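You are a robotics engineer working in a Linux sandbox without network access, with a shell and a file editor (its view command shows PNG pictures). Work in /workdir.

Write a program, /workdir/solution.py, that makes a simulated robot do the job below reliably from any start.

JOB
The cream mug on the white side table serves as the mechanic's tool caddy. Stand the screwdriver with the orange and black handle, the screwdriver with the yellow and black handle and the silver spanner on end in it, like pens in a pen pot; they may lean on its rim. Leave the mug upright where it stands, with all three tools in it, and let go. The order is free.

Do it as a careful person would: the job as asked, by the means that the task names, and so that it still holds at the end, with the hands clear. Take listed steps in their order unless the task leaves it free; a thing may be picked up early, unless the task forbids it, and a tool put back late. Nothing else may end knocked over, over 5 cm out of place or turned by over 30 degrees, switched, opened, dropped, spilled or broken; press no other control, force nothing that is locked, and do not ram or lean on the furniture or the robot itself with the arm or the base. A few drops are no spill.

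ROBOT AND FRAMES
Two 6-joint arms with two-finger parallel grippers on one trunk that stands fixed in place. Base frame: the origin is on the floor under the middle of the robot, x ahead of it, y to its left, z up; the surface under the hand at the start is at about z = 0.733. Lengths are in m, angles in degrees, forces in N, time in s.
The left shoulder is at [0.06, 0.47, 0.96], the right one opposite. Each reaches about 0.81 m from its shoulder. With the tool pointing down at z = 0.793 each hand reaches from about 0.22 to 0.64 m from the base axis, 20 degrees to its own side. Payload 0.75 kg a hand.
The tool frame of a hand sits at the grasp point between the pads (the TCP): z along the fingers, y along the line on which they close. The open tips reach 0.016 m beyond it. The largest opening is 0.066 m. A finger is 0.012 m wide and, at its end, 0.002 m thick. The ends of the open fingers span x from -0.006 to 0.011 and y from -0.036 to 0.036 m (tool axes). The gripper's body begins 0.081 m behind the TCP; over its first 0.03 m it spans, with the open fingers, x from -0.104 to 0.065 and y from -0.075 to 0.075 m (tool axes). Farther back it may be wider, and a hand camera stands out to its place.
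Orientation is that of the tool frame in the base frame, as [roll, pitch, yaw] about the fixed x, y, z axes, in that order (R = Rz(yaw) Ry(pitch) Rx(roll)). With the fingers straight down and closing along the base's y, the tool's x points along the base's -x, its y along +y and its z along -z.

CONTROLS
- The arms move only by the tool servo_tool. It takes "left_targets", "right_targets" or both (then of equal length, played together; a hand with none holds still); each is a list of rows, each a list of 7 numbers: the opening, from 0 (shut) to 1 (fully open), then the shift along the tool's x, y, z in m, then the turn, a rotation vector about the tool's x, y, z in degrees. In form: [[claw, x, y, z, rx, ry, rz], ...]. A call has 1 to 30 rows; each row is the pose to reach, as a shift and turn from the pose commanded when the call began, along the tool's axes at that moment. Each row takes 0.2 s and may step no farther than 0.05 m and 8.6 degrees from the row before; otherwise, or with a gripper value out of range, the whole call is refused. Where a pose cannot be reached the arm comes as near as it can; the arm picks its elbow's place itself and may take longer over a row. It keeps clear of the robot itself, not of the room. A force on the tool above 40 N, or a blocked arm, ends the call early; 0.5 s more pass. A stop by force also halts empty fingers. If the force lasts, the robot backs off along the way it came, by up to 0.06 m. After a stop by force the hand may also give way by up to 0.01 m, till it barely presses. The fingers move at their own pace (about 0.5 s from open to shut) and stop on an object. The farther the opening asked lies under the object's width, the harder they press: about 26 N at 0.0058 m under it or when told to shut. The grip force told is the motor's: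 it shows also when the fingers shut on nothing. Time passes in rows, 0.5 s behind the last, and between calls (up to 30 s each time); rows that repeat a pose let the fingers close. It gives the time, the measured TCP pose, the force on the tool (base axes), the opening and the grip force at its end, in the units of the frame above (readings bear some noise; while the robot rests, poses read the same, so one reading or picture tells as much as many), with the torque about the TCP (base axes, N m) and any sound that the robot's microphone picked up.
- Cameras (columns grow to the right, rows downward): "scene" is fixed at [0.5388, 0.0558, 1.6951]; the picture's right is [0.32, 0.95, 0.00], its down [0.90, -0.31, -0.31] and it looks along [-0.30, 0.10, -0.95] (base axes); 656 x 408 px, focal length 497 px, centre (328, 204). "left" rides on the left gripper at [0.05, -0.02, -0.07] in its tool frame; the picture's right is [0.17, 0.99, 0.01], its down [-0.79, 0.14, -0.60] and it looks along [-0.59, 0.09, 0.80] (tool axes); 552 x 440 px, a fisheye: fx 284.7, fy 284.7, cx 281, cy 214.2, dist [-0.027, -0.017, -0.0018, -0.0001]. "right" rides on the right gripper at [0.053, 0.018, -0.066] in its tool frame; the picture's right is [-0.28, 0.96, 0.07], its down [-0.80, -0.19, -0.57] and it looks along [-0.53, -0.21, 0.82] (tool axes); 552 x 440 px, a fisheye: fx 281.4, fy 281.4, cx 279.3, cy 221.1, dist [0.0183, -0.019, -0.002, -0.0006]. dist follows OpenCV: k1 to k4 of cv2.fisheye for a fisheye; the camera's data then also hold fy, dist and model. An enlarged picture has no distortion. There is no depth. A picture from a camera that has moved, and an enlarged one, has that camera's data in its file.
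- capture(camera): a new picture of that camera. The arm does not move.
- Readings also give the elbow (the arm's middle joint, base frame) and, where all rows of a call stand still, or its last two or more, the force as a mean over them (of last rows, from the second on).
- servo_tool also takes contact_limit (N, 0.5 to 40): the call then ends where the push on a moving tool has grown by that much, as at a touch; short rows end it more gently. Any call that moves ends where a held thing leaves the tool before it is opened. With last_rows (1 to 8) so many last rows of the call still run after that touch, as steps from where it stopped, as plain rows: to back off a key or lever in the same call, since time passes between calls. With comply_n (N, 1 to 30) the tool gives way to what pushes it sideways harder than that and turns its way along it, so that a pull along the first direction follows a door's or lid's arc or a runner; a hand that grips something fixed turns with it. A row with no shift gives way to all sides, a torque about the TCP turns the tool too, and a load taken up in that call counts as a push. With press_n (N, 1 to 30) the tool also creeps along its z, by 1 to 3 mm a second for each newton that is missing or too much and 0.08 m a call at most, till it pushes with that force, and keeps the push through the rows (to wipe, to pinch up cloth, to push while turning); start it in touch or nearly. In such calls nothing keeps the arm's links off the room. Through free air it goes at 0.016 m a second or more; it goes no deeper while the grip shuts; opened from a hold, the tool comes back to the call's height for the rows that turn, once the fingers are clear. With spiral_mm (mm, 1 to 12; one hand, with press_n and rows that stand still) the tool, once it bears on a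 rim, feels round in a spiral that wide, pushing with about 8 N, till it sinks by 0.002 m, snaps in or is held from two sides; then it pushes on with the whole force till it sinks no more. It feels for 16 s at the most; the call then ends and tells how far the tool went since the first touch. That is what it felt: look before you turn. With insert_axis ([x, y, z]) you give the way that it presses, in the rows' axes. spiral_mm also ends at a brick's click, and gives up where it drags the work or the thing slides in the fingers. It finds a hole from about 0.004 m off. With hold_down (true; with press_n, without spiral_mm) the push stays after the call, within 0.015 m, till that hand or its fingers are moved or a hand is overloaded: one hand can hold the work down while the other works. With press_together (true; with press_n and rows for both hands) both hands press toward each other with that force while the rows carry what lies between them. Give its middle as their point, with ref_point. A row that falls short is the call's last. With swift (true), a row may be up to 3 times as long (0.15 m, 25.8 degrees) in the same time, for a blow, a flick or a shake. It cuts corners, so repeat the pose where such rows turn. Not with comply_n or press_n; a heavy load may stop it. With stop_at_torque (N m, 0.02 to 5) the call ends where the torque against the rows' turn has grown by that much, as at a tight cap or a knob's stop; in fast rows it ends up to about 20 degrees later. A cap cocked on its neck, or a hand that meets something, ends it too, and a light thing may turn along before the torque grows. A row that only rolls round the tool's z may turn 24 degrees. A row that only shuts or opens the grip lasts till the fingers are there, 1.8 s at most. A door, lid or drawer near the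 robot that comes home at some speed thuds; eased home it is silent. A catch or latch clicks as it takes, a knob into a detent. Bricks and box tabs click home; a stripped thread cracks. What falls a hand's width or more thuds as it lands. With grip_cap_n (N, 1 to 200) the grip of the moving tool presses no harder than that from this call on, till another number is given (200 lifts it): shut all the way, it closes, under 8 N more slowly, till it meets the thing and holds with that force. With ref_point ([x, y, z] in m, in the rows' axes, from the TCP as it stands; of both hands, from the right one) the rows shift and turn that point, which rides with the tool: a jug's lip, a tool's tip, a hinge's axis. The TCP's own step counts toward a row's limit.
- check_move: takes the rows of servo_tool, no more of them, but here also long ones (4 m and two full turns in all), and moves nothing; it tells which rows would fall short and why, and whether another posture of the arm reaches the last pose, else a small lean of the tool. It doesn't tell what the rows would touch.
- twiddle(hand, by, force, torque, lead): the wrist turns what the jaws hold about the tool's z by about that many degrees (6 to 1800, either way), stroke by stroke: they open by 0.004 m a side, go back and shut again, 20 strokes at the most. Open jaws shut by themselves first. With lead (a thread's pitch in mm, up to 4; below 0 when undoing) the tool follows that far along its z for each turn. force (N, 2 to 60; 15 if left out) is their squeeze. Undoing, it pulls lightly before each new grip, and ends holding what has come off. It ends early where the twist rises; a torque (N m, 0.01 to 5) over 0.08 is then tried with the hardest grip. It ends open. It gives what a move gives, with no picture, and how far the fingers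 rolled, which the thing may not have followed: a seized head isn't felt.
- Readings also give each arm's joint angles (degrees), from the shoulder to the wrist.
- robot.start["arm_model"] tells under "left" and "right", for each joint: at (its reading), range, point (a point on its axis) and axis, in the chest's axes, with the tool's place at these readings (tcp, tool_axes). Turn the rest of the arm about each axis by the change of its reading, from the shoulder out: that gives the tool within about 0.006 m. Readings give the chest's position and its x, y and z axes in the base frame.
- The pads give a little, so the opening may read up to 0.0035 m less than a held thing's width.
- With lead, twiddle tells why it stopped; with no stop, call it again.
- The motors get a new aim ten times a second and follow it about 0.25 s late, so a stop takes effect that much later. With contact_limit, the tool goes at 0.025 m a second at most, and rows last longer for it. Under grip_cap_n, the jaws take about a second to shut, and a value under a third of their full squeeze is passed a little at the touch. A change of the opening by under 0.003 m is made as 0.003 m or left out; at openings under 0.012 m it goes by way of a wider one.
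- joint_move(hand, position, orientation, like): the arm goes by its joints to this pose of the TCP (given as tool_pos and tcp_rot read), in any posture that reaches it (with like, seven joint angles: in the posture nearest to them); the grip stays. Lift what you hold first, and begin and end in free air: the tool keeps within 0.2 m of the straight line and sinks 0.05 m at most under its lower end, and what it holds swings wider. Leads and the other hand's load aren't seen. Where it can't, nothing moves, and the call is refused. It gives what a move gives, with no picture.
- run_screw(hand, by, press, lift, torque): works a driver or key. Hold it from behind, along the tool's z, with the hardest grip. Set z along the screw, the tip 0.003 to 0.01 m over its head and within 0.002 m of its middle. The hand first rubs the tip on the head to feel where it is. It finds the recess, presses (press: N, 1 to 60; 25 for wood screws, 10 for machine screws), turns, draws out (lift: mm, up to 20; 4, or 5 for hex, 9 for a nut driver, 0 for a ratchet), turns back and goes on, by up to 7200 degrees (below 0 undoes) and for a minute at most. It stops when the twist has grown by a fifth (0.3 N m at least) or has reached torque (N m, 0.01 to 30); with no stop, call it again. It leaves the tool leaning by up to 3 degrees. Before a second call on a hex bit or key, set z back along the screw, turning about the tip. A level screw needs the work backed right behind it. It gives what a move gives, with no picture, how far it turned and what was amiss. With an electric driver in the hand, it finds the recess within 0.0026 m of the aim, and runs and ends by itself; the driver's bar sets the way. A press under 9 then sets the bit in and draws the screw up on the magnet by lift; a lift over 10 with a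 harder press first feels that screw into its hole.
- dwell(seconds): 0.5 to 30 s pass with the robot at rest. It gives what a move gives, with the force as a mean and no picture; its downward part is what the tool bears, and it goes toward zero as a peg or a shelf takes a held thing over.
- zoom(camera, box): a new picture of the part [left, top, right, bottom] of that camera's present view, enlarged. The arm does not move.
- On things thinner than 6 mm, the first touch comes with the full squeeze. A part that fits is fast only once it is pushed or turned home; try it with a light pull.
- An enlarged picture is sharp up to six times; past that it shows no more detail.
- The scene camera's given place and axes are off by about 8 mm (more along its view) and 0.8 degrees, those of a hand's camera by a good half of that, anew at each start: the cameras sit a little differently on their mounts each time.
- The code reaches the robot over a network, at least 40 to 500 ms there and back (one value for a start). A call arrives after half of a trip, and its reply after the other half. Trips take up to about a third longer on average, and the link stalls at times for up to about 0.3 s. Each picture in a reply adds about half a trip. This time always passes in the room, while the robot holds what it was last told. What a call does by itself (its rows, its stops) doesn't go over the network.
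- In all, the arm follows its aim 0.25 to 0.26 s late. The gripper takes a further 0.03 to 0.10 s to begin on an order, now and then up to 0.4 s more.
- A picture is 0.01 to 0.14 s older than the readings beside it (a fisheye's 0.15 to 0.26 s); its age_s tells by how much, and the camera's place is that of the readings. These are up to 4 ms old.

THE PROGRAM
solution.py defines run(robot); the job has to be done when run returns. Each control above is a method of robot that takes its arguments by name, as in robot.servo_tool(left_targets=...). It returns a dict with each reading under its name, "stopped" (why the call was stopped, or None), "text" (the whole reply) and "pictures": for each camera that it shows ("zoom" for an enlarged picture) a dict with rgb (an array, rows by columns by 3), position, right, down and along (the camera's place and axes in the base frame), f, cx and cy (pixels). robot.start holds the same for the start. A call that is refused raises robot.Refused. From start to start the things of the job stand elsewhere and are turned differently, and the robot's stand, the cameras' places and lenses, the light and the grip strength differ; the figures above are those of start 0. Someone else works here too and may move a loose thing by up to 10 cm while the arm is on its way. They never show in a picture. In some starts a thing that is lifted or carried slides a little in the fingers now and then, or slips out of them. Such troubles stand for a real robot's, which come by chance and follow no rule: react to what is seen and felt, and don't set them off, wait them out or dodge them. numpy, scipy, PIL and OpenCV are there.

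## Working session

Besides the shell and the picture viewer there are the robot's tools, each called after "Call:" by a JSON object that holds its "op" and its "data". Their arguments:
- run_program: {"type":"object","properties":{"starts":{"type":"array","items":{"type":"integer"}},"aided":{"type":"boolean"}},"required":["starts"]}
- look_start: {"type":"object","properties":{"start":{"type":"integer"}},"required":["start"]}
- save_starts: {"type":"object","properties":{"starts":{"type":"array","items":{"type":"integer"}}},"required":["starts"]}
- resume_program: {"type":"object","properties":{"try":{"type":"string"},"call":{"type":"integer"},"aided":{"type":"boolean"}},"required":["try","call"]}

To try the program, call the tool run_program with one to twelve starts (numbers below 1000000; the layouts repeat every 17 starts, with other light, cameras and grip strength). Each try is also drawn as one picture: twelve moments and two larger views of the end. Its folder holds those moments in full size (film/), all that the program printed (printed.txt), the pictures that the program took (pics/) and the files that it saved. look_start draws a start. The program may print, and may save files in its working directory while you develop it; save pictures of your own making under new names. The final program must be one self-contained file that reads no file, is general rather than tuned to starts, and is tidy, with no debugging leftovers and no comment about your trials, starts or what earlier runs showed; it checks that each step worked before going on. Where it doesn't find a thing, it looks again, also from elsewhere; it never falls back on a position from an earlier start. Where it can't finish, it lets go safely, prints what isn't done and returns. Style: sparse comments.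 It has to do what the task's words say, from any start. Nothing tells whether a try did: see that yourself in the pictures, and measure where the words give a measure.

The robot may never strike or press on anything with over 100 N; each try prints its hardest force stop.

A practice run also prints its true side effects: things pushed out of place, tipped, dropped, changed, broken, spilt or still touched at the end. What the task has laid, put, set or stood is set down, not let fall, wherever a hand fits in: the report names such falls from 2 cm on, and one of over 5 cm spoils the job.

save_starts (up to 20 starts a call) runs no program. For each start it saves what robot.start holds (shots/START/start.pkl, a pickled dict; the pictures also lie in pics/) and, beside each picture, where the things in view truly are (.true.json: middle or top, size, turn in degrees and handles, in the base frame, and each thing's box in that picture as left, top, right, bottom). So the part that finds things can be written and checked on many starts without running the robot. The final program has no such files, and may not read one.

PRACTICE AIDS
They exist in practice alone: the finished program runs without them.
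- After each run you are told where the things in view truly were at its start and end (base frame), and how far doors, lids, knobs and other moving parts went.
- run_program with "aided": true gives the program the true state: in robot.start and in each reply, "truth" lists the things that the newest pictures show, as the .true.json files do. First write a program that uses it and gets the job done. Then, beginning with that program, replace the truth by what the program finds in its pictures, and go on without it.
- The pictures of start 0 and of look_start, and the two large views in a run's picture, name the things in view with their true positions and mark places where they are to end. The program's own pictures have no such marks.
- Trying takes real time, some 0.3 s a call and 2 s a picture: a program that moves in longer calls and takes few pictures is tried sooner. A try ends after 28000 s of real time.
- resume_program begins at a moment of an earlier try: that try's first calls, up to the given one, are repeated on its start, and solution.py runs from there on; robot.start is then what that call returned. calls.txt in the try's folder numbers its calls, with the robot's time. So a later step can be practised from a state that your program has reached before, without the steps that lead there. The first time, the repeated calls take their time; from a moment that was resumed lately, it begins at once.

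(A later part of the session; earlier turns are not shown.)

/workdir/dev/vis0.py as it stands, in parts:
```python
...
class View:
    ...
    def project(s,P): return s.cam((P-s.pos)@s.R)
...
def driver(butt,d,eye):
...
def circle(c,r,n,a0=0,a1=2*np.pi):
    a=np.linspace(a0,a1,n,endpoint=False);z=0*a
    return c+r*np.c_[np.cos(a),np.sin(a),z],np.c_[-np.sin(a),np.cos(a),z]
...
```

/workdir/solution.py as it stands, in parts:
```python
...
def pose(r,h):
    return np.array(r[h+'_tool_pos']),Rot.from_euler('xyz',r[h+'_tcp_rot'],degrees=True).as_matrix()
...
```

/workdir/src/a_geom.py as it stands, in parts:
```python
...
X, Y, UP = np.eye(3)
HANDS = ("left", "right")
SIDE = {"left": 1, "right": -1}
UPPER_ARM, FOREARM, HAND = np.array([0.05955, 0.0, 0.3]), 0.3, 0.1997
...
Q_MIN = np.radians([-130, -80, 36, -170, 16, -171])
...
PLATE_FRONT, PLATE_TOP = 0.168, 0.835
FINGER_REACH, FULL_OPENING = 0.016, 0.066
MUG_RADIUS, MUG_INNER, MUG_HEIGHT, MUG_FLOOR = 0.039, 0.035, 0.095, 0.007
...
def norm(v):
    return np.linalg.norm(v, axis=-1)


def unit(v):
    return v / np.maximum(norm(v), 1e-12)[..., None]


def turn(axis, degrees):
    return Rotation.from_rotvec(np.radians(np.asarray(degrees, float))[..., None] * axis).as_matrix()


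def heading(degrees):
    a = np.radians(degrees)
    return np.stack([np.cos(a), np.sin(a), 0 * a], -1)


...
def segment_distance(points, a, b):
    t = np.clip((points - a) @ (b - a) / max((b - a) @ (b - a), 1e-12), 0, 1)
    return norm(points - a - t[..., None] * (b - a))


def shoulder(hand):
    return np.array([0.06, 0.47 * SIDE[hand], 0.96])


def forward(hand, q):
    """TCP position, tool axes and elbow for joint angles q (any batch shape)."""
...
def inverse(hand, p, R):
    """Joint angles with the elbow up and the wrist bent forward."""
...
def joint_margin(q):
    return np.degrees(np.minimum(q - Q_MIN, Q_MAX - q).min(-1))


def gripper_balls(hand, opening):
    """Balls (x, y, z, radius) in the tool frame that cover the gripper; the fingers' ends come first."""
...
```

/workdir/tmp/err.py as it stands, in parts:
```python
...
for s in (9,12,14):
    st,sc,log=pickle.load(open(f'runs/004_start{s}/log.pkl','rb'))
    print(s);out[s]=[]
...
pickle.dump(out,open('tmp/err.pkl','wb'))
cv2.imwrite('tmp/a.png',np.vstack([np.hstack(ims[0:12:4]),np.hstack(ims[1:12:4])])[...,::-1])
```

```bash
cd /workdir; cat > src/b_world.py <<'EOF'
# ---------------------------------------------------------------- the things

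@dataclass(frozen=True)
class Kind:
    """A tool's nominal shape; distances run from its upper end (handle's end, spanner's jaw)."""
    length: float
    axis_height: float
    profile: tuple

    def radius(self, s):
        return np.interp(s, *np.transpose(self.profile))


DRIVER = Kind(0.204, 0.0155, ((0, 0.008), (0.003, 0.013), (0.008, 0.0163), (0.05, 0.0163), (0.062, 0.0158),
                              (0.072, 0.0142), (0.083, 0.0123), (0.097, 0.0132), (0.102, 0.011),
                              (0.1045, 0.003), (0.204, 0.003)))
SPANNER = Kind(0.174, 0.004, ((0, 0.009), (0.007, 0.013), (0.015, 0.015), (0.023, 0.013), (0.029, 0.0095),
                              (0.045, 0.007), (0.152, 0.006), (0.158, 0.009), (0.1635, 0.0105),
                              (0.170, 0.008), (0.174, 0.003)))
KINDS = {"spanner": SPANNER, "yellow screwdriver": DRIVER, "orange screwdriver": DRIVER}


@dataclass
class Tool:
    name: str
    end: np.ndarray
    axis: np.ndarray

    @property
    def kind(self):
        return KINDS[self.name]

    def at(self, s):
        return self.end + np.multiply.outer(s, self.axis)

    def balls(self):
        s = np.linspace(0.008, self.kind.length - 0.004, 17)
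        return np.c_[self.at(s), self.kind.radius(s)]

    def seen_from(self, p, R):
        return replace(self, end=(self.end - p) @ R, axis=self.axis @ R)

    def carried_to(self, p, R):
        return replace(self, end=p + R @ self.end, axis=R @ self.axis)


class World:
    """Where the table, the mug and the tools are believed to be."""

    def __init__(self):
        self.height = 0.733
        self.mug = None
        self.mug_handle = None
        self.lying = {}
        self.standing = {}

    def gaps(self, centres, radii, skip=()):
        """Free distance from each ball to the nearest thing."""
        x, z = centres[..., 0], centres[..., 2]
        gap = np.hypot(np.maximum(x - PLATE_FRONT, 0), np.maximum(z - PLATE_TOP, 0))
        for hand in HANDS:
            gap = np.minimum(gap, segment_distance(centres, shoulder(hand), shoulder(hand) - 0.12 * UP) - 0.075)
        if "table" not in skip:
            gap = np.minimum(gap, z - self.height)
        if self.mug is not None and "mug" not in skip:
            out = norm(centres[..., :2] - self.mug[:2]) - MUG_RADIUS
            gap = np.minimum(gap, np.hypot(np.maximum(out, 0), np.maximum(z - self.mug[2] - MUG_HEIGHT, 0)))
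            if self.mug_handle is None:
                gap = np.minimum(gap, np.hypot(out - 0.01, z - self.mug[2] - 0.055) - 0.03)
            else:
                gap = np.minimum(gap, norm(centres - self.mug - 0.049 * self.mug_handle - 0.055 * UP) - 0.03)
        for name, tool in {**self.lying, **self.standing}.items():
            if name not in skip:
                thick = 0.095 if tool.kind is DRIVER else 0.02
                gap = np.minimum(gap, segment_distance(centres, *tool.at([0.012, thick])) - 0.016)
                gap = np.minimum(gap, segment_distance(centres, *tool.at([thick, tool.kind.length])) - tool.kind.radius(0.13))
        return gap - radii

    def clearance(self, hand, q, opening, held=None, skip=(), on_table=False):
        """Least free distance of the arm, and of what it holds, for each row of joint angles."""
        p, R, elbow = forward(hand, q)
        balls = gripper_balls(hand, opening)
        if held is not None:
            balls = np.vstack([balls, held.balls()])
        wrist = p - HAND * R[..., 2]
        forearm = wrist[..., None, :] + np.linspace(0.2, 1, 5)[:, None] * (elbow - wrist)[..., None, :]
        centres = np.concatenate([p[..., None, :] + balls[:, :3] @ np.swapaxes(R, -1, -2), forearm], -2)
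        radii = np.r_[balls[:, 3], [0.04] * 5]
        ends = self.gaps(centres[..., :4, :], radii[:4], (*skip, "table") if on_table else skip)
        return np.minimum(ends.min(-1), self.gaps(centres[..., 4:, :], radii[4:], skip).min(-1))


EOF
cat > src/c_arm.py <<'EOF'
# ---------------------------------------------------------------- the arms

class Setback(Exception):
    """A step did not work out; the job is looked at afresh."""


class Arm:
    def __init__(self, robot, hand):
        self.robot, self.hand = robot, hand
        self.signs = np.array([-SIDE[hand], 1, 1, -SIDE[hand], 1, -SIDE[hand]])
        self.parking = np.radians([40 * SIDE[hand], -30, 100, 0, 100, 0])
        self.opening, self.held = FULL_OPENING, None
        self.read(robot.start)
        self.command = self.q.copy()

    def read(self, reply):
        self.reply = reply
        self.p = np.array(reply[self.hand + "_tool_pos"])
        self.R = Rotation.from_euler("xyz", reply[self.hand + "_tcp_rot"], degrees=True).as_matrix()
        self.q = np.radians(np.delete(reply[self.hand + "_joint angles"], 2)) * self.signs
        self.width = reply[self.hand + "_width"]
        if reply["stopped"]:
            self.command = self.q.copy()
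        return reply["stopped"]

    def lag(self, q, direction):
        """How far friction and weight leave each joint from its command after a move that way."""
        reach = norm(UPPER_ARM) * np.sin(q[1] + 0.2) + FOREARM * np.sin(q[1] + q[2])
        rising = [-0.2, 0.2, -0.3, -0.4, -0.5, -0.3]
        falling = [0.2, 5.2 * reach, 1.0, 0.4, 0.5, 0.3]
        return np.radians(np.where(direction > 0, rising, falling))

    def send(self, commands, openings, **options):
        """Play joint commands as rows of servo_tool; returns why it stopped, or None."""
        for i in range(0, len(commands), 30):
            p0, R0, _ = forward(self.hand, self.command)
            p, R, _ = forward(self.hand, np.array(commands[i:i + 30]))
            rows = np.c_[np.clip(np.divide(openings[i:i + 30], FULL_OPENING), 0, 1), (p - p0) @ R0,
                         Rotation.from_matrix(R0.T @ R).as_rotvec(degrees=True)]
            reply = self.robot.servo_tool(**{self.hand + "_targets": rows.tolist()}, **options)
            self.command = commands[i:i + 30][-1]
            if self.read(reply):
                return reply["stopped"]
        return None

    def follow(self, path, speed=0.15, **options):
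        """Move through the joint angles of path, leading each joint by its lag."""
        commands, last, previous = [], self.command, self.q
        lag = self.q - self.command
        for q in path:
            moving = np.abs(q - previous) > np.radians(0.12)
            lag = np.where(moving, self.lag(q, q - previous), lag)
            previous = np.where(moving, q, previous)
            commands.append(q - lag)
        commands = np.vstack([last, commands])
        p, R, _ = forward(self.hand, commands)
        turns = np.degrees(Rotation.from_matrix(np.swapaxes(R[:-1], 1, 2) @ R[1:]).magnitude())
        swings = np.degrees(np.abs(np.diff(commands, axis=0)).max(1))
        rows = np.r_[0, np.cumsum(np.max([norm(np.diff(p, axis=0)) / (0.2 * speed), turns / 5.5, swings / 9], 0) + 1e-6)]
        at = np.linspace(0, rows[-1], int(np.ceil(rows[-1])) + 1)[1:]
        commands = np.transpose([np.interp(at, rows, c) for c in commands.T])
        return self.send(commands, [self.opening] * len(commands), **options)

    def line(self, p, R=None, speed=0.08, **options):
        path = straight(self.hand, self.p, self.R, p, self.R if R is None else R)
        if joint_margin(path[-1]) < -12 or np.abs(np.diff(np.vstack([self.q, path]), axis=0)).max() > 0.6:
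            raise Setback("the arm cannot go there")
        return self.follow(path, speed, **options)

    def grip(self, opening, rows=4):
        steps = np.r_[np.linspace(min(self.width, FULL_OPENING), opening, rows + 1)[1:], [opening] * 2]
        self.opening = opening
        return self.send([self.command] * len(steps), steps)

    def joint_move(self, q):
        p, R, _ = forward(self.hand, q)
        reply = self.robot.joint_move(hand=self.hand, position=p.tolist(),
                                      orientation=Rotation.from_matrix(R).as_euler("xyz", degrees=True).tolist(),
                                      like=np.insert(np.degrees(q) * self.signs, 2, 0).tolist())
        self.command = q
        return self.read(reply)


def straight(hand, p0, R0, p1, R1):
    """Joint angles along a straight move, without its first pose."""
    twist = Rotation.from_matrix(R0.T @ R1).as_rotvec()
    t = np.linspace(0, 1, int(max(norm(p1 - p0) / 0.008, norm(twist) / 0.04)) + 3)[1:, None]
    return inverse(hand, p0 + t * (p1 - p0), R0 @ Rotation.from_rotvec(t * twist).as_matrix())


def route(world, arm, goal, skip=()):
    """The lowest clear way to the joint angles goal: up, across by the joints, and down."""
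    def climb(q, shift):
        p, R, _ = forward(arm.hand, q)
        path = np.vstack([q, straight(arm.hand, p, R, p + shift, R)])
        smooth = np.abs(np.diff(path, axis=0)).max() < 0.3
        return path if smooth and joint_margin(path).min() > min(joint_margin(q), 0) - 4 else None

    def swing(q, degrees):
        return np.linspace(q, q - np.radians([0, degrees, 0, 0, 0, 0]), degrees // 2 + 1)

    def exits(q):
        ways = [q[None]] + [climb(q, h * UP) for h in (0.05, 0.1, 0.16, 0.24)] + [swing(q, d) for d in (14, 28, 44)]
        return [w for w in ways if w is not None and w[-1, 1] > Q_MIN[1] - 0.3]

    options = []
    for out, back in itertools.product(exits(arm.q), exits(goal)):
        steps = int(np.degrees(np.abs(back[-1] - out[-1]).max()) / 3) + 2
        path = np.vstack([out, np.linspace(out[-1], back[-1], steps), back[::-1]])
        gaps = world.clearance(arm.hand, path, arm.width, arm.held, skip)
        gone = np.r_[0, np.cumsum(norm(np.diff(forward(arm.hand, path)[0], axis=0)))]
        wanted = np.minimum(0.04, np.minimum(gaps[0] + 0.15 * gone, gaps[-1] + 0.15 * (gone[-1] - gone)) - 0.004)
        lack = max((wanted - gaps).max(), 0)
        options.append((gone[-1] + 40 * lack, lack, path))
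        if lack == 0 and len(options) == 1:
            break
    _, lack, path = min(options, key=lambda o: o[0])
    if lack > 0.025:
        raise Setback("there is no clear way")
    return path[1:]


EOF
cat > dev/exp1.py <<'EOF'
import pickle,time
np.set_printoptions(precision=4,suppress=True,linewidth=200)
LOG=open('log.txt','w');PICS=[]
def log(*a): print(*a,file=LOG,flush=True)
def run(robot):
    t0=time.time()
    try: run2(robot)
    finally:
        pickle.dump(PICS,open('log.pkl','wb')); log('real',time.time()-t0)
def run2(robot):
    w=World();arms={h:Arm(robot,h) for h in HANDS}
    for a in arms.values(): a.joint_move(a.parking)
    arm=arms['left']
    def snap(tag,cam='left'):
        r=robot.capture(camera=cam);PICS.append((tag,r['pictures'][cam],arm.p,arm.R,arm.width,r['truth']));return r
    def zoom(tag,P,half=0.16):
        c=robot.start['pictures']['scene'];d=P-c['position'];z=d@c['along'];u=c['cx']+c['f']*(d@c['right'])/z;v=c['cy']+c['f']*(d@c['down'])/z;h=half*c['f']/z
        r=robot.zoom(camera='scene',box=[max(0,int(u-h)),max(0,int(v-h)),min(656,int(u+h)),min(408,int(v+h))]);PICS.append((tag,r['pictures']['zoom'],arm.p,arm.R,arm.width,r['truth']));return r
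    def show(tag,T):
        mug=[t for t in T if t['name']=='rod pot']
        m=np.array(mug[0]['top']) if mug else w.mug+0.007*UP
        log(tag,'mug',m)
        for t in T:
            if t['name'] in('rod pot',):continue
            if norm(np.array(t['centre'])[:2]-m[:2])<0.1: log('    ',t['name'],np.array(t['centre'])-m,t['yaw'],t['tilt'],np.array(t['foot_top_z'])-m[2],np.array(t['handles'][0])-m,t['size'])
    T=snap('scene','scene')['truth']
    names=iter(['yellow screwdriver','orange screwdriver'])
    for t in T:
        d=heading(t['yaw'])
        if t['name']=='rod pot': w.mug=np.array(t['top'])-0.007*UP;w.height=w.mug[2];w.mug_handle=d
        if t['name']=='spanner': w.lying['spanner']=Tool('spanner',t['centre']+0.087*d,-d)
        if 'screw' in t['name']: n=next(names);w.lying[n]=Tool(n,t['centre']-0.102*d,d)
    def line(tag,p,R=None,**k):
        R=arm.R if R is None else R
        s=arm.line(p,R,**k)
        log(tag,'err mm',((arm.p-p)*1000).round(1),'dq',np.degrees(arm.q-inverse('left',p,R)).round(1),'lag',np.degrees(arm.q-arm.command).round(1),'F',arm.reply['left_wrist_force'],'w',arm.width,'t',arm.reply['clock'],s)
        return s
    def place_pose(held,az,psi,be=23):
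        u=heading(az+psi);b=np.radians(be);d=-(np.cos(b)*UP+np.sin(b)*u)
        f=heading(az);f=unit(f-(f@d)*d)
        fh=unit(UP-(UP@held.axis)*held.axis)
        R=np.c_[d,f,np.cross(d,f)]@np.c_[held.axis,fh,np.cross(held.axis,fh)].T
        return w.mug+0.008*UP-0.021*u-R@held.at(held.kind.length),R,d
    AZ=None
    for name,psi in (('spanner',0),('yellow screwdriver',65),('orange screwdriver',-65)):
        tool=w.lying[name];sp=name=='spanner';d=tool.axis;op=0.04 if sp else 0.06
        g=tool.at(0.055 if sp else 0.047);g[2]=w.height+(0.016 if sp else 0.02)
        for ga,a in itertools.product((0,10,-10,20,-20),(10,20,0)):
            R=turn(d,ga)@turn(np.cross(UP,d),-a)@np.c_[-d,np.cross(UP,d),-UP]
            q=inverse('left',np.array([g,g+0.08*UP]),R)
            if joint_margin(q).min()>0 and w.clearance('left',q,op,skip=[name],on_table=True).min()>0.01: break
        else:
            log('no grasp',name);continue
        log('==',name,a,ga,np.degrees(q[0]).round())
        arm.follow(route(w,arm,q[1]));line('hover',g+0.06*UP,R);snap('hover')
        line('low',g+0.025*UP,R);snap('low')
        arm.grip(op)
        if name!='orange screwdriver':
            for h in (0.012,0.006,0,-0.005,-0.01,-0.015):
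                line(f'down{h}',g+h*UP,R,speed=0.03)
                if arm.p[2]-g[2]-h>0.005:break
        else:
            line('touch',g-0.025*UP,R,speed=0.03,contact_limit=10)
        log('tcp height',arm.p[2]-w.height)
        arm.grip(0.0,6);snap('closed');log('closed',arm.width,arm.reply['left_finger_force'],arm.p[2]-w.height)
        held=tool.seen_from(arm.p,arm.R);held.end[1]=0;held.axis[1]=0;held.axis=unit(held.axis);arm.held=held;del w.lying[name]
        line('lift',g+0.1*UP,R);snap('lifted')
        best=[]
        for az in (range(-180,180,10) if AZ is None else range(AZ-30,AZ+31,10)):
            p,R,d=place_pose(held,az,psi+(0 if AZ is None else AZ-az))
            q=inverse('left',np.array([p,p-0.06*d,p-0.15*d,p-0.06*R[:,2]]),R)
            if np.ptp(q,axis=0).max()<1.2 and w.clearance('left',q,0.05).min()>0.005: best.append((min(joint_margin(q).min(),25)-(0 if AZ is None else abs(az-AZ)*0.3),az))
        az=max(best)[1]
        p,R,d=place_pose(held,az,psi+(0 if AZ is None else AZ-az))
        if AZ is None: AZ=az
        log('az',max(best),np.degrees(inverse('left',p,R)).round())
        log(arm.follow(route(w,arm,inverse('left',p-0.15*d,R))))
        line('pre',p-0.12*d,R);snap('pre');show('pre',zoom('zpre',w.mug+0.12*UP)['truth']);log('believed centre',held.carried_to(arm.p,arm.R).at(held.kind.length/2)-w.mug-0.007*UP)
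        for s in (0.09,0.06,0.03,0.01,0):
            line(f'in{s}',p-s*d,R,speed=0.04)
        snap('in');show('in',zoom('zin',w.mug+0.12*UP)['truth']);log('believed centre',held.carried_to(arm.p,arm.R).at(held.kind.length/2)-w.mug-0.007*UP)
        arm.grip(0.066,8);arm.held=None;snap('open')
        line('back',arm.p-0.06*R[:,2],R);snap('back')
        w.standing[name]=held.carried_to(p,R)
        arm.follow(route(w,arm,arm.parking))
        show('after',zoom('zafter',w.mug+0.12*UP)['truth'])
EOF
cat src/a_geom.py src/b_world.py src/c_arm.py dev/exp1.py > solution.py
```

```text
(no output)
```

Call:
{"op": "run_program", "data": {"starts": [4,9], "aided": true}}

```text
start 4: the program ran to its end; ended at 157 s after 96 calls; force stops 0; side effects: none; picture: runs/005_start4/film.png
truly, at the start (base frame, m): cross screwdriver middle [0.226, 0.106, 0.752], turned 178.0 degrees; rod pot top [0.273, 0.28, 0.744], turned -95.0 degrees; cross screwdriver middle [0.379, 0.027, 0.752], turned -80.0 degrees; spanner middle [0.455, 0.448, 0.741], turned -165.0 degrees; mug middle [0.271, 0.262, 0.784], turned -95.0 degrees
truly, at the end (base frame, m): cross screwdriver middle [0.234, 0.234, 0.801], turned -165.0 degrees; cross screwdriver middle [0.265, 0.346, 0.752], turned 178.0 degrees; spanner middle [0.276, 0.279, 0.817], turned -132.0 degrees

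start 9: the program ran to its end; ended at 172 s after 96 calls; force stops 1, the hardest at 40 N; side effects: none; picture: runs/005_start9/film.png
truly, at the start (base frame, m): cross screwdriver middle [0.296, -0.032, 0.744], turned -117.0 degrees; rod pot top [0.549, 0.093, 0.736], turned 51.0 degrees; cross screwdriver middle [0.481, -0.091, 0.744], turned -35.0 degrees; spanner middle [0.418, 0.246, 0.733], turned 121.0 degrees; mug middle [0.56, 0.107, 0.776], turned 51.0 degrees
truly, at the end (base frame, m): cross screwdriver middle [0.276, -0.012, 0.741], turned -118.0 degrees; rod pot top [0.549, 0.093, 0.736], turned 51.0 degrees; cross screwdriver middle [0.481, -0.091, 0.744], turned -35.0 degrees; spanner middle [0.57, 0.091, 0.809], turned 0.0 degrees
```

```bash
cd /workdir; cut -c1-210 runs/005_start4/log.txt
```

```text
== spanner 10 0 [ -7.  25. 125.  10.  22. -31.]
hover err mm [ 0.4 -0.8  0.5] dq [-0.1 -0.1  0.1  0.2 -0.2  0. ] lag [ 0.1  0.1 -0.2 -0.2  0.3  0.3] F [3.9, 0.5, 5.3] w 0.066 t 10.6 None
low err mm [1.2 1.4 0.3] dq [ 0.3  0.  -0.1  0.  -0.1  0.4] lag [ 0.1  0.2 -0.4 -0.4  0.4  0.7] F [5.7, -1.6, 6.3] w 0.066 t 12.5 None
down0.012 err mm [1.  1.1 0.8] dq [ 0.4 -0.2  0.  -0.5 -0.1  1.1] lag [ 0.6  0.  -0.3 -0.9  0.4  1.4] F [5.9, -0.1, 6.0] w 0.04 t 16.4 None
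down0.006 err mm [0.7 0.2 0.2] dq [ 0.2 -0.1  0.  -0.4 -0.2  0.7] lag [ 0.4  0.1 -0.2 -0.8  0.3  1. ] F [4.8, 0.7, 4.9] w 0.04 t 17.6 None
down0 err mm [0.6 0.1 0.8] dq [ 0.1 -0.1  0.1 -0.4 -0.1  0.8] lag [ 0.3  0.1 -0.2 -0.8  0.4  1.1] F [3.6, -0.3, 6.7] w 0.0398 t 18.8 None
down-0.005 err mm [ 1.  -0.1  5.5] dq [ 0.1 -0.9  0.1 -0.5  0.5  1.2] lag [ 0.3 -0.7 -0.1 -0.9  1.   1.5] F [-4.7, 1.9, 23.2] w 0.0394 t 19.8 None
tcp height 0.01649999999999996
closed 0.014 31.4 0.01649999999999996
lift err mm [-0.8 -1.1 -2.6] dq [-0.   0.3  0.1 -0.6 -0.3  0.2] lag [-0.2  2.1  1.1 -0.2 -0.8 -0.1] F [-3.1, -0.6, -11.2] w 0.014 t 25.0 None
az (25, -110) [-10.  14. 138. -65.  64. -30.]
None
pre err mm [1.6 1.  0.5] dq [ 0.1 -0.4 -0.1  0.5 -0.3 -0.2] lag [-0.1 -0.2 -0.4  0.9  0.2 -0.5] F [2.7, -0.7, 6.1] w 0.014 t 31.0 None
pre mug [0.273 0.28  0.744]
     spanner [-0.029 -0.051  0.177] -100.0 63 [0.097 0.257] [-0.03  -0.051  0.177] [0.174, 0.03, 0.009]
     mug [-0.002 -0.018  0.04 ] -95.0 0 [-0.007  0.088] [-0.006 -0.071  0.048] [0.116, 0.078, 0.095]
believed centre [-0.0185 -0.0551  0.192 ]
in0.09 err mm [ 1.2  1.8 -1.7] dq [ 0.3 -0.1  0.2  0.2 -0.5  0.4] lag [ 0.1  0.1 -0.1  0.6 -0.   0.1] F [3.0, -2.0, 6.0] w 0.014 t 33.4 None
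in0.06 err mm [-0.4  0.2 -0.5] dq [-0.1 -0.4  0.4 -0.1 -0.6  0.1] lag [-0.3 -0.2  0.1  0.3 -0.1 -0.2] F [3.8, -0.6, 5.2] w 0.014 t 34.9 None
in0.03 err mm [1.4 0.2 0.7] dq [-0.1 -0.4 -0.   0.  -0.4 -0. ] lag [-0.3 -0.2 -0.3  0.4  0.1 -0.3] F [4.1, -0.8, 6.1] w 0.014 t 36.5 None
in0.01 err mm [1.8 0.2 1.6] dq [ 0.1 -0.6  0.2 -0.4 -0.3  0.4] lag [-0.1 -0.4 -0.1 -0.   0.2  0.1] F [4.1, -2.5, 8.4] w 0.014 t 37.9 None
in0 err mm [ 2.7 -0.9  2. ] dq [-0.  -0.3 -0.3 -0.   0.1  0.2] lag [-0.2 -0.1  0.7 -0.4  0.6 -0.1] F [-11.2, -1.0, 9.2] w 0.014 t 39.1 None
in mug [0.274 0.289 0.744]
     spanner [-0.017 -0.017  0.076] -104.0 58 [-0.001  0.152] [-0.017 -0.017  0.076] [0.174, 0.03, 0.009]
     mug [-0.002 -0.018  0.04 ] -97.0 0 [-0.007  0.088] [-0.009 -0.071  0.048] [0.116, 0.078, 0.095]
believed centre [-0.0014 -0.0133  0.0831]
back err mm [ 0.5 -0.2 -0.8] dq [-0.2  0.3 -0.3  0.2  0.1  0. ] lag [-0.4  1.8  0.7 -0.2 -0.4  0.3] F [-4.2, -1.9, -9.3] w 0.0656 t 45.2 None
after mug [0.274 0.289 0.744]
     spanner [-0.014 -0.019  0.074] -103.0 57 [-0.002  0.15 ] [-0.015 -0.019  0.075] [0.174, 0.03, 0.009]
== yellow screwdriver 10 0 [-55.  38.  96. -10.  53. 133.]
hover err mm [-0.1  0.1  1.1] dq [-0.  -0.2 -0.   0.2  0.1  0.1] lag [ 0.2  0.  -0.3 -0.2  0.6 -0.2] F [2.5, -4.2, 4.5] w 0.0656 t 61.0 None
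low err mm [-0.9 -0.6  0.4] dq [-0.1 -0.1  0.1 -0.  -0.1  0.4] lag [ 0.1  0.1 -0.2  0.4  0.4  0.1] F [2.9, -4.5, 5.5] w 0.0656 t 62.8 None
down0.012 err mm [ 1.2  2.8 -1.9] dq [ 0.2  0.1  0.4  0.6 -0.4 -0.2] lag [-0.   0.3  0.1  0.2  0.1  0.1] F [-0.2, 1.3, 5.6] w 0.0616 t 66.5 None
down0.006 err mm [ 1.3 -2.  -0.5] dq [ 0.1  0.3 -0.4 -0.1 -0.1  0.2] lag [ 0.3  0.5  0.6  0.3  0.4 -0.1] F [-8.2, 11.8, 5.2] w 0.0616 t 67.9 None
down0 err mm [-0.5 -1.6  0.9] dq [-0.1 -0.3  0.2 -0.1 -0.5  0.1] lag [ 0.1 -0.1 -0.1  0.1 -0.  -0. ] F [7.4, -6.9, 8.5] w 0.0612 t 69.2 None
down-0.005 err mm [-0.2 -2.   5.9] dq [-0.  -0.8 -0.  -0.1  0.3  0.5] lag [-0.2 -0.6  1.   0.   0.2  0.4] F [-13.7, 18.3, 13.5] w 0.0608 t 70.4 None
tcp height 0.02090000000000003
closed 0.0326 32.8 0.02080000000000004
lift err mm [3.9 0.5 0.2] dq [ 0.5  0.2 -0.5  0.1  0.2  0.4] lag [ 0.2  2.5  0.5 -0.3 -0.3  0.7] F [-1.7, 1.7, -10.5] w 0.0316 t 75.9 None
az (np.float64(16.70203133561502), -120) [ -9.  29. 117. -60.  92. -52.]
None
pre err mm [ 0.1  1.1 -2.5] dq [ 0.  -0.1  0.1  0.6 -0.5  0.1] lag [-0.2  0.1 -0.2  0.2  0.  -0.2] F [4.8, -0.9, 5.2] w 0.0316 t 88.7 None
pre mug [0.274 0.289 0.744]
     cross screwdriver [ 0.019 -0.076  0.194] -164.0 112 [0.097 0.29 ] [ 0.05  -0.067  0.24 ] [0.204, 0.034, 0.031]
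     spanner [-0.014 -0.019  0.074] -103.0 57 [-0.002  0.15 ] [-0.015 -0.019  0.075] [0.174, 0.03, 0.009]
     mug [-0.002 -0.018  0.04 ] -97.0 0 [-0.007  0.088] [-0.009 -0.071  0.048] [0.116, 0.078, 0.095]
believed centre [ 0.0469 -0.0448  0.2028]
in0.09 err mm [ 0.7  0.4 -2.9] dq [ 0.   0.   0.1  0.5 -0.6  0.1] lag [-0.2  0.2 -0.2  0.1 -0.1 -0.2] F [4.4, -1.9, 4.9] w 0.0316 t 91.1 None
in0.06 err mm [-0.5  0.8 -2. ] dq [ 0.1 -0.2  0.3  0.5 -0.6  0.1] lag [-0.1 -0.  -0.   0.1 -0.1 -0.2] F [4.9, -2.1, 4.2] w 0.0316 t 92.7 None
in0.03 err mm [ 0.4  1.4 -2.7] dq [ 0.1  0.  -0.   0.6 -0.5  0.4] lag [-0.1  0.2 -0.3  0.2 -0.   0.1] F [4.5, -1.0, 4.5] w 0.0316 t 94.3 None
in0.01 err mm [ 0.7  0.7 -1.6] dq [ 0.1 -0.1  0.   0.3 -0.5  0.4] lag [-0.1  0.1 -0.3 -0.1 -0.   0.1] F [5.3, -1.9, 4.3] w 0.0316 t 95.7 None
in0 err mm [ 1.1 -0.8  0.4] dq [-0.1 -0.3 -0.  -0.  -0.4  0.2] lag [-0.3 -0.1 -0.3 -0.1  0.1 -0.1] F [6.6, -1.4, 7.0] w 0.0316 t 96.8 None
in mug [0.274 0.289 0.744]
     cross screwdriver [-0.016 -0.043  0.091] -164.0 114 [-0.005  0.187] [ 0.016 -0.034  0.137] [0.204, 0.034, 0.031]
     spanner [-0.014 -0.015  0.072] -128.0 54 [-0.001  0.146] [-0.015 -0.015  0.073] [0.174, 0.03, 0.009]
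     mug [-0.002 -0.018  0.04 ] -97.0 0 [-0.007  0.088] [-0.009 -0.071  0.048] [0.116, 0.078, 0.095]
believed centre [ 0.0152 -0.014   0.0951]
back err mm [-0.7  1.   1.7] dq [ 0.1 -0.6  0.1  0.4 -0.  -0.3] lag [-0.1 -0.4  1.1  0.  -0.5  0. ] F [-13.8, -1.2, 4.1] w 0.0656 t 102.7 None
after mug [0.274 0.289 0.744]
     cross screwdriver [-0.045 -0.056  0.062] -164.0 125 [-0.027  0.151] [-0.008 -0.046  0.103] [0.204, 0.034, 0.031]
     spanner [-0.015 -0.015  0.073] -129.0 54 [-0.001  0.146] [-0.016 -0.015  0.073] [0.174, 0.03, 0.009]
== orange screwdriver 10 0 [-49.  40.  90.  -8.  41.  36.]
hover err mm [-1.5  0.2 -0.1] dq [-0.  -0.1  0.3 -0.1 -0.1  0.4] lag [ 0.2  0.1 -0.   0.1  0.4  0.1] F [4.2, -3.2, 6.5] w 0.0656 t 115.2 None
low err mm [-1.3 -0.1  0.8] dq [-0.1 -0.2  0.3 -0.1  0.   0.1] lag [ 0.1  0.  -0.   0.3  0.5 -0.2] F [4.2, -3.5, 5.4] w 0.0656 t 117.0 None
touch err mm [-1.5 -0.9 25.4] dq [-0.  -3.3  0.4 -0.   3.   0.1] lag [0. 0. 0. 0. 0. 0.] F [0.9, -0.6, 1.3] w 0.0596 t 121.5 stopped in row 7 (left hand): the force on the tool changed by as much as was asked; 
tcp height 0.020399999999999974
closed 0.0312 32.1 0.020600000000000063
lift err mm [ 0.7  0.1 11.4] dq [-0.  -1.7  0.5  0.4 -0.1 -0.8] lag [-0.   0.8  1.5  0.  -0.6 -0.5] F [-1.2, 3.2, -9.6] w 0.0312 t 127.0 None
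az (np.float64(2.7661320499369175), -100) [  1.  14. 155. -82.  76.  12.]
None
pre err mm [-4.1 -1.4  1.3] dq [-0.5 -1.8  0.9 -0.8 -0.5  0.5] lag [-0.7 -1.6  0.6 -1.2  0.   0.2] F [3.0, 0.6, 6.6] w 0.0312 t 137.0 None
pre mug [0.274 0.289 0.744]
     cross screwdriver [-0.045 -0.056  0.062] -164.0 125 [-0.027  0.151] [-0.008 -0.046  0.103] [0.204, 0.034, 0.031]
     cross screwdriver [-0.09  -0.011  0.195] 19.0 80 [0.091 0.299] [-0.107 -0.018  0.249] [0.204, 0.034, 0.031]
     spanner [-0.015 -0.015  0.073] -129.0 54 [-0.001  0.146] [-0.016 -0.015  0.073] [0.174, 0.03, 0.009]
     mug [-0.002 -0.018  0.04 ] -97.0 0 [-0.007  0.088] [-0.009 -0.071  0.048] [0.116, 0.078, 0.095]
believed centre [-0.0683 -0.0073  0.2072]
in0.09 err mm [ 0.4 -1.1  6.1] dq [-0.1 -2.1  0.4 -1.2 -0.   0.6] lag [-0.3 -1.9  1.4 -0.8  0.5  0.3] F [-8.2, 0.5, 1.8] w 0.0312 t 139.6 None
in0.06 err mm [-0.1 -1.9  4.7] dq [-0.3 -1.7  0.7 -1.4 -0.1  0.4] lag [-0.5 -1.5  1.7 -1.   0.4  0.1] F [-11.4, -2.2, 2.6] w 0.0312 t 141.3 None
in0.03 err mm [ 1.7 -1.2  4.7] dq [-0.2 -1.   0.1 -0.9  0.4  0.1] lag [-0.4 -0.8  1.1 -0.5  0.9 -0.2] F [-10.7, -1.2, 5.0] w 0.0312 t 143.1 None
in0.01 err mm [ 2.1 -1.2  5. ] dq [-0.1 -1.   0.4 -1.3  0.4  0.9] lag [-0.3 -0.8  1.4 -0.9  0.9  0.6] F [-9.3, -1.5, 6.0] w 0.0312 t 144.6 None
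in0 err mm [ 0.5 -1.1  3.1] dq [-0.2 -0.8  0.3 -0.8  0.2  1.3] lag [-0.4 -0.6  1.3 -1.2  0.7  1. ] F [-9.1, 1.8, 7.0] w 0.0312 t 145.8 None
in mug [0.29  0.292 0.744]
     cross screwdriver [-0.056 -0.058  0.057] -165.0 127 [-0.028  0.143] [-0.016 -0.048  0.096] [0.204, 0.034, 0.031]
     cross screwdriver [-0.061 -0.016  0.093] 7.0 83 [-0.011  0.197] [-0.078 -0.018  0.147] [0.204, 0.034, 0.031]
     spanner [-0.015 -0.014  0.073] -131.0 54 [-0.001  0.146] [-0.016 -0.013  0.073] [0.174, 0.03, 0.009]
     mug [-0.002 -0.017  0.04 ] -99.0 0 [-0.007  0.088] [-0.01  -0.07   0.048] [0.116, 0.078, 0.095]
believed centre [-0.0169 -0.003   0.0986]
back err mm [ 0.5 -0.4  4.4] dq [ 0.3 -0.4  0.1 -0.3  1.1  1. ] lag [ 0.1  0.7  1.1 -0.7  0.6  1.3] F [-4.5, -2.9, -9.8] w 0.0658 t 151.5 None
after mug [0.292 0.293 0.744]
     cross screwdriver [-0.058 -0.059  0.057] -165.0 127 [-0.028  0.143] [-0.018 -0.049  0.096] [0.204, 0.034, 0.031]
     cross screwdriver [-0.027  0.053  0.008] 178.0 0 [-0.007  0.024] [0.03  0.051 0.008] [0.204, 0.034, 0.031]
     spanner [-0.016 -0.014  0.073] -132.0 54 [-0.001  0.146] [-0.017 -0.014  0.073] [0.174, 0.03, 0.009]
real 325.8513867855072
```

View /workdir/runs/005_start4/film.png

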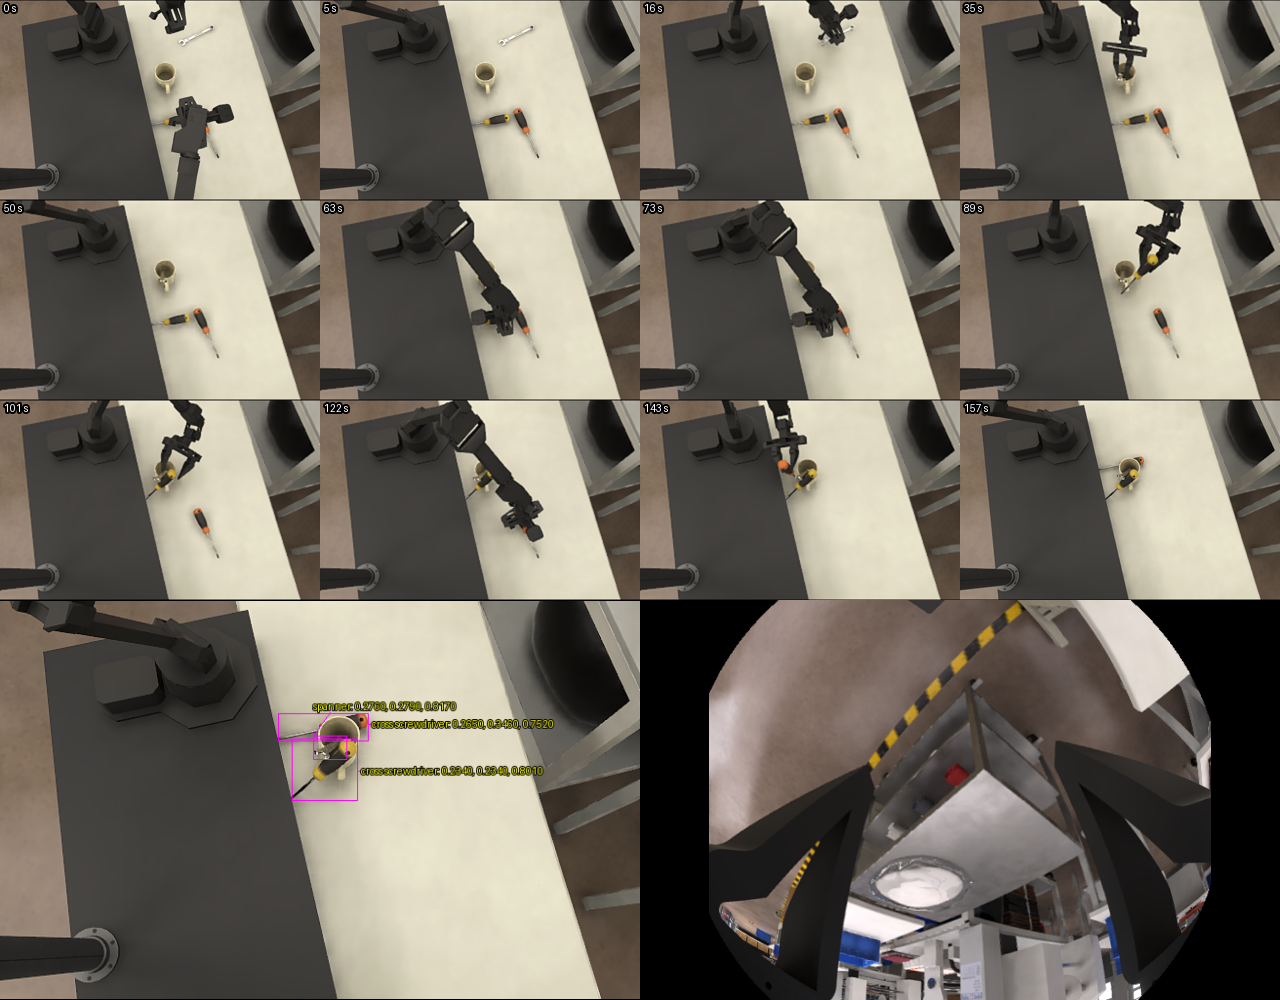

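```bash
cd /workdir; cat > dev/mont.py <<'EOF'
import pickle,cv2,numpy as np,sys
def montage(ims,cols,path='tmp/a.png',w=330,h=263):
    out=[]
    for t,im in ims:
        s=min(w/im.shape[1],h/im.shape[0]);x=cv2.resize(im,None,fx=s,fy=s,interpolation=cv2.INTER_AREA if s<1 else cv2.INTER_CUBIC)[:h,:w]
        c=np.zeros((h,w,3),np.uint8);c[:x.shape[0],:x.shape[1]]=x
        cv2.putText(c,str(t),(3,14),0,0.5,(0,255,0),1);out.append(c)
    while len(out)%cols: out.append(np.zeros((h,w,3),np.uint8))
    cv2.imwrite(path,np.vstack([np.hstack(out[i:i+cols]) for i in range(0,len(out),cols)])[...,::-1])
if __name__=='__main__':
    P=pickle.load(open(sys.argv[1]+'/log.pkl','rb'));tags=sys.argv[2].split(',')
    montage([(p[0],p[1]['rgb']) for p in P if p[0] in tags],len(tags))
EOF
python3 dev/mont.py runs/005_start4 low,closed,lifted,pre,in; grep -v "^in0\|^down\|^hover\|^low\|  mug" runs/005_start9/log.txt | cut -c1-130
```

```text
== spanner 10 0 [-27.  29. 117. -12.  25.  42.]
tcp height 0.01750000000000007
closed 0.0338 0.6 0.01739999999999997
lift err mm [ 3.1 -1.   7. ] dq [-0.2 -0.9 -0.2  0.8  0.  -1. ] lag [-0.4  1.   0.8  0.4 -0.5 -0.7] F [-1.0, 1.4, -10.3] w 0.0137 
az (np.float64(18.553923684205643), 0) [-48.  45.  79.  77.  40.  75.]
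None
pre err mm [-1.2 -0.7  6.9] dq [-0.2 -0.6  0.3  1.   0.1 -1. ] lag [-0.  -0.4 -0.   0.6  0.6 -0.7] F [3.3, -3.0, 5.0] w 0.0137 t 3
pre mug [0.549 0.093 0.736]
     spanner [ 0.058 -0.006  0.202] 2.0 68 [0.12  0.285] [ 0.058 -0.006  0.203] [0.174, 0.03, 0.009]
believed centre [ 0.0592 -0.0009  0.1985]
in mug [0.549 0.093 0.736]
     spanner [ 0.013 -0.006  0.09 ] 1.0 67 [0.008 0.172] [ 0.013 -0.007  0.091] [0.174, 0.03, 0.009]
believed centre [ 0.0165 -0.0004  0.0882]
back err mm [2.  2.2 6.1] dq [ 0.1 -0.6  0.3  0.8  0.4 -1.1] lag [ 0.3  1.9 -0.   1.2 -0.1 -0.8] F [11.5, -13.7, -7.8] w 0.066 t 4
after mug [0.549 0.093 0.736]
     spanner [ 0.021 -0.002  0.073] 0.0 54 [-0.001  0.146] [ 0.021 -0.003  0.073] [0.174, 0.03, 0.009]
== yellow screwdriver 10 0 [-57.  47.  78. -11.  50.  67.]
tcp height 0.03849999999999998
closed 0.0279 33.4 0.03920000000000001
lift err mm [  6.1  -2.6 -12.2] dq [-0.   1.2  0.3  1.  -2.9  0. ] lag [0. 0. 0. 0. 0. 0.] F [-1.1, 1.3, 0.7] w 0.0 t 78.6 stopped
az (np.float64(21.934924799938372), 10) [-50.  39.  93.  98.  47.  33.]
None
pre err mm [-1.5  1.9 10.1] dq [ 0.  -1.3  0.4  0.4  0.2 -1. ] lag [ 0.2 -1.1  0.1 -0.  -0.3 -0.7] F [2.1, -2.2, 5.9] w 0.0 t 85.6
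pre mug [0.549 0.093 0.736]
     spanner [ 0.021 -0.002  0.073] 0.0 54 [-0.001  0.146] [ 0.021 -0.003  0.073] [0.174, 0.03, 0.009]
believed centre [0.0272 0.0604 0.216 ]
in mug [0.549 0.093 0.736]
     spanner [ 0.021 -0.002  0.073] 0.0 54 [-0.001  0.146] [ 0.021 -0.003  0.073] [0.174, 0.03, 0.009]
believed centre [0.0112 0.0138 0.1093]
back err mm [0.6 0.6 8.3] dq [ 0.  -0.9  0.   0.1  0.4 -0.6] lag [ 0.2  1.4 -0.3  0.5 -0.1 -0.9] F [10.4, -12.9, -6.7] w 0.066 t 1
after mug [0.549 0.093 0.736]
     spanner [ 0.021 -0.002  0.073] 0.0 54 [-0.001  0.146] [ 0.021 -0.003  0.073] [0.174, 0.03, 0.009]
== orange screwdriver 20 -10 [-54.  63.  48.  -3.  47. -19.]
touch err mm [ 1.3 -4.2 58.6] dq [-0.1 -6.3  1.4 -0.1  3.6 -0. ] lag [0. 0. 0. 0. 0. 0.] F [-0.6, 1.1, 0.0] w 0.06 t 126.7 stopped
tcp height 0.05359999999999998
closed 0.0 25.6 0.05349999999999999
lift err mm [ 3.8 -2.  19. ] dq [ 0.1 -1.2 -0.8  0.1  0.5  0. ] lag [ 0.1  1.7  0.2 -0.3  0.   0.3] F [-1.6, 1.7, -9.2] w 0.0 t 13
az (np.float64(4.6237907172027075), -20) [-51.  38.  82.  71.  36. 105.]
None
pre err mm [-1.   1.8 16.6] dq [ 0.1 -1.8  0.7  0.3 -0.4 -0.7] lag [ 0.2  1.   0.4 -0.1  0.1 -0.4] F [17.0, -23.3, 2.0] w 0.0 t 14
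pre mug [0.549 0.093 0.736]
     spanner [ 0.021 -0.002  0.073] 0.0 54 [-0.001  0.146] [ 0.021 -0.003  0.073] [0.174, 0.03, 0.009]
believed centre [ 0.0277 -0.0594  0.2221]
in mug [0.549 0.093 0.736]
     spanner [ 0.021 -0.002  0.073] 0.0 54 [-0.001  0.146] [ 0.021 -0.003  0.073] [0.174, 0.03, 0.009]
believed centre [ 0.01   -0.0206  0.1096]
back err mm [ 1.3  2.3 13. ] dq [ 0.3 -1.5  0.4  0.2 -0.2 -0.5] lag [ 0.5  0.9  0.1  0.6 -0.7 -0.8] F [10.7, -13.3, -4.4] w 0.066 
after mug [0.549 0.093 0.736]
     spanner [ 0.021 -0.002  0.073] 0.0 54 [-0.001  0.146] [ 0.021 -0.003  0.073] [0.174, 0.03, 0.009]
real 267.8625388145447
```

View /workdir/tmp/a.png

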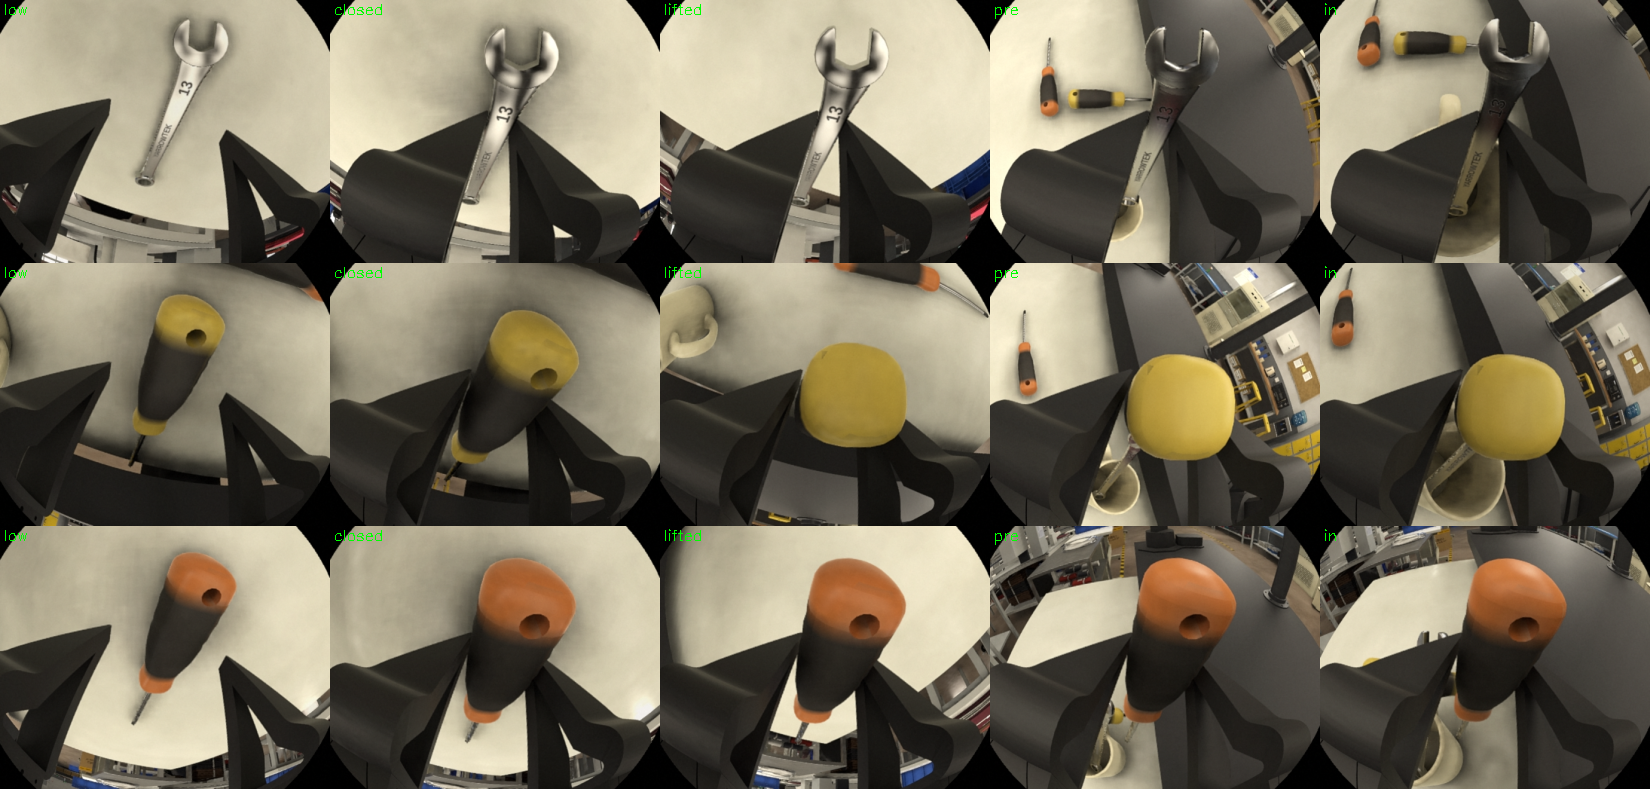

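```bash
cd /workdir; cat > tmp/ov.py <<'EOF'
import sys;sys.path.insert(0,'dev')
from vis0 import *;from mont import *
np.set_printoptions(precision=4,suppress=True,linewidth=200)
P=pickle.load(open('runs/005_start4/log.pkl','rb'));ims=[]
for tag,pic,p,R,w,T in P:
    if tag not in('closed','lifted','pre','zpre'):continue
    v=View(pic);im=v.rgb.copy()
    for t in T:
        y=np.radians(t['yaw'])
        if t['name']=='rod pot': Q=mug(np.array(t['top'])-[0,0,0.007],v.pos)[0]
        elif 'screw' in t['name']:
            c=np.array(t['centre']);d=unit(c-t['handles'][0]);Q=driver(c-0.102*d,d,v.pos)[0]
            if np.linalg.norm(c-p)<0.08: print(tag,'handle in tool',(t['handles'][0]-p)@R,'axis',d@R,t['yaw'],t['tilt'])
        else: continue
        for u in v.project(Q): cv2.circle(im,tuple(np.round(u).astype(int)),2,(0,255,0),-1)
    for s in (1,-1):
        for x in (-0.004,0.008): cv2.circle(im,tuple(np.round(v.project(p+R@[x,s*w/2,0.016])).astype(int)),2,(255,0,0),-1)
        cv2.circle(im,tuple(np.round(v.project(p+R@[0,s*0.075,-0.09])).astype(int)),3,(255,0,0),-1)
    if tag!='lifted': ims.append((tag,im))
montage(ims[:3]+ims[6:],3,w=552,h=440)
EOF
python3 tmp/ov.py
```

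```text
closed handle in tool [0.0011 0.0012 0.0057] axis [-0.9819 -0.0868  0.1683] 172.0 0
lifted handle in tool [0.001  0.0016 0.0051] axis [-0.7279 -0.0076  0.6856] 177.0 33
pre handle in tool [-0.015   0.0048  0.0134] axis [-0.7548  0.0597  0.6533] -164.0 112
zpre handle in tool [-0.015   0.0048  0.0134] axis [-0.7548  0.0597  0.6533] -164.0 112
closed handle in tool [ 0.0023 -0.0033  0.0043] axis [-0.9813  0.0735  0.1781] -76.0 7
lifted handle in tool [ 0.0027 -0.0008  0.004 ] axis [-0.9797  0.065   0.1896] -75.0 8
pre handle in tool [0.001  0.0169 0.0082] axis [-0.9857  0.1313  0.1054] 19.0 80
zpre handle in tool [0.001  0.0169 0.0082] axis [-0.9857  0.1313  0.1054] 19.0 80
```

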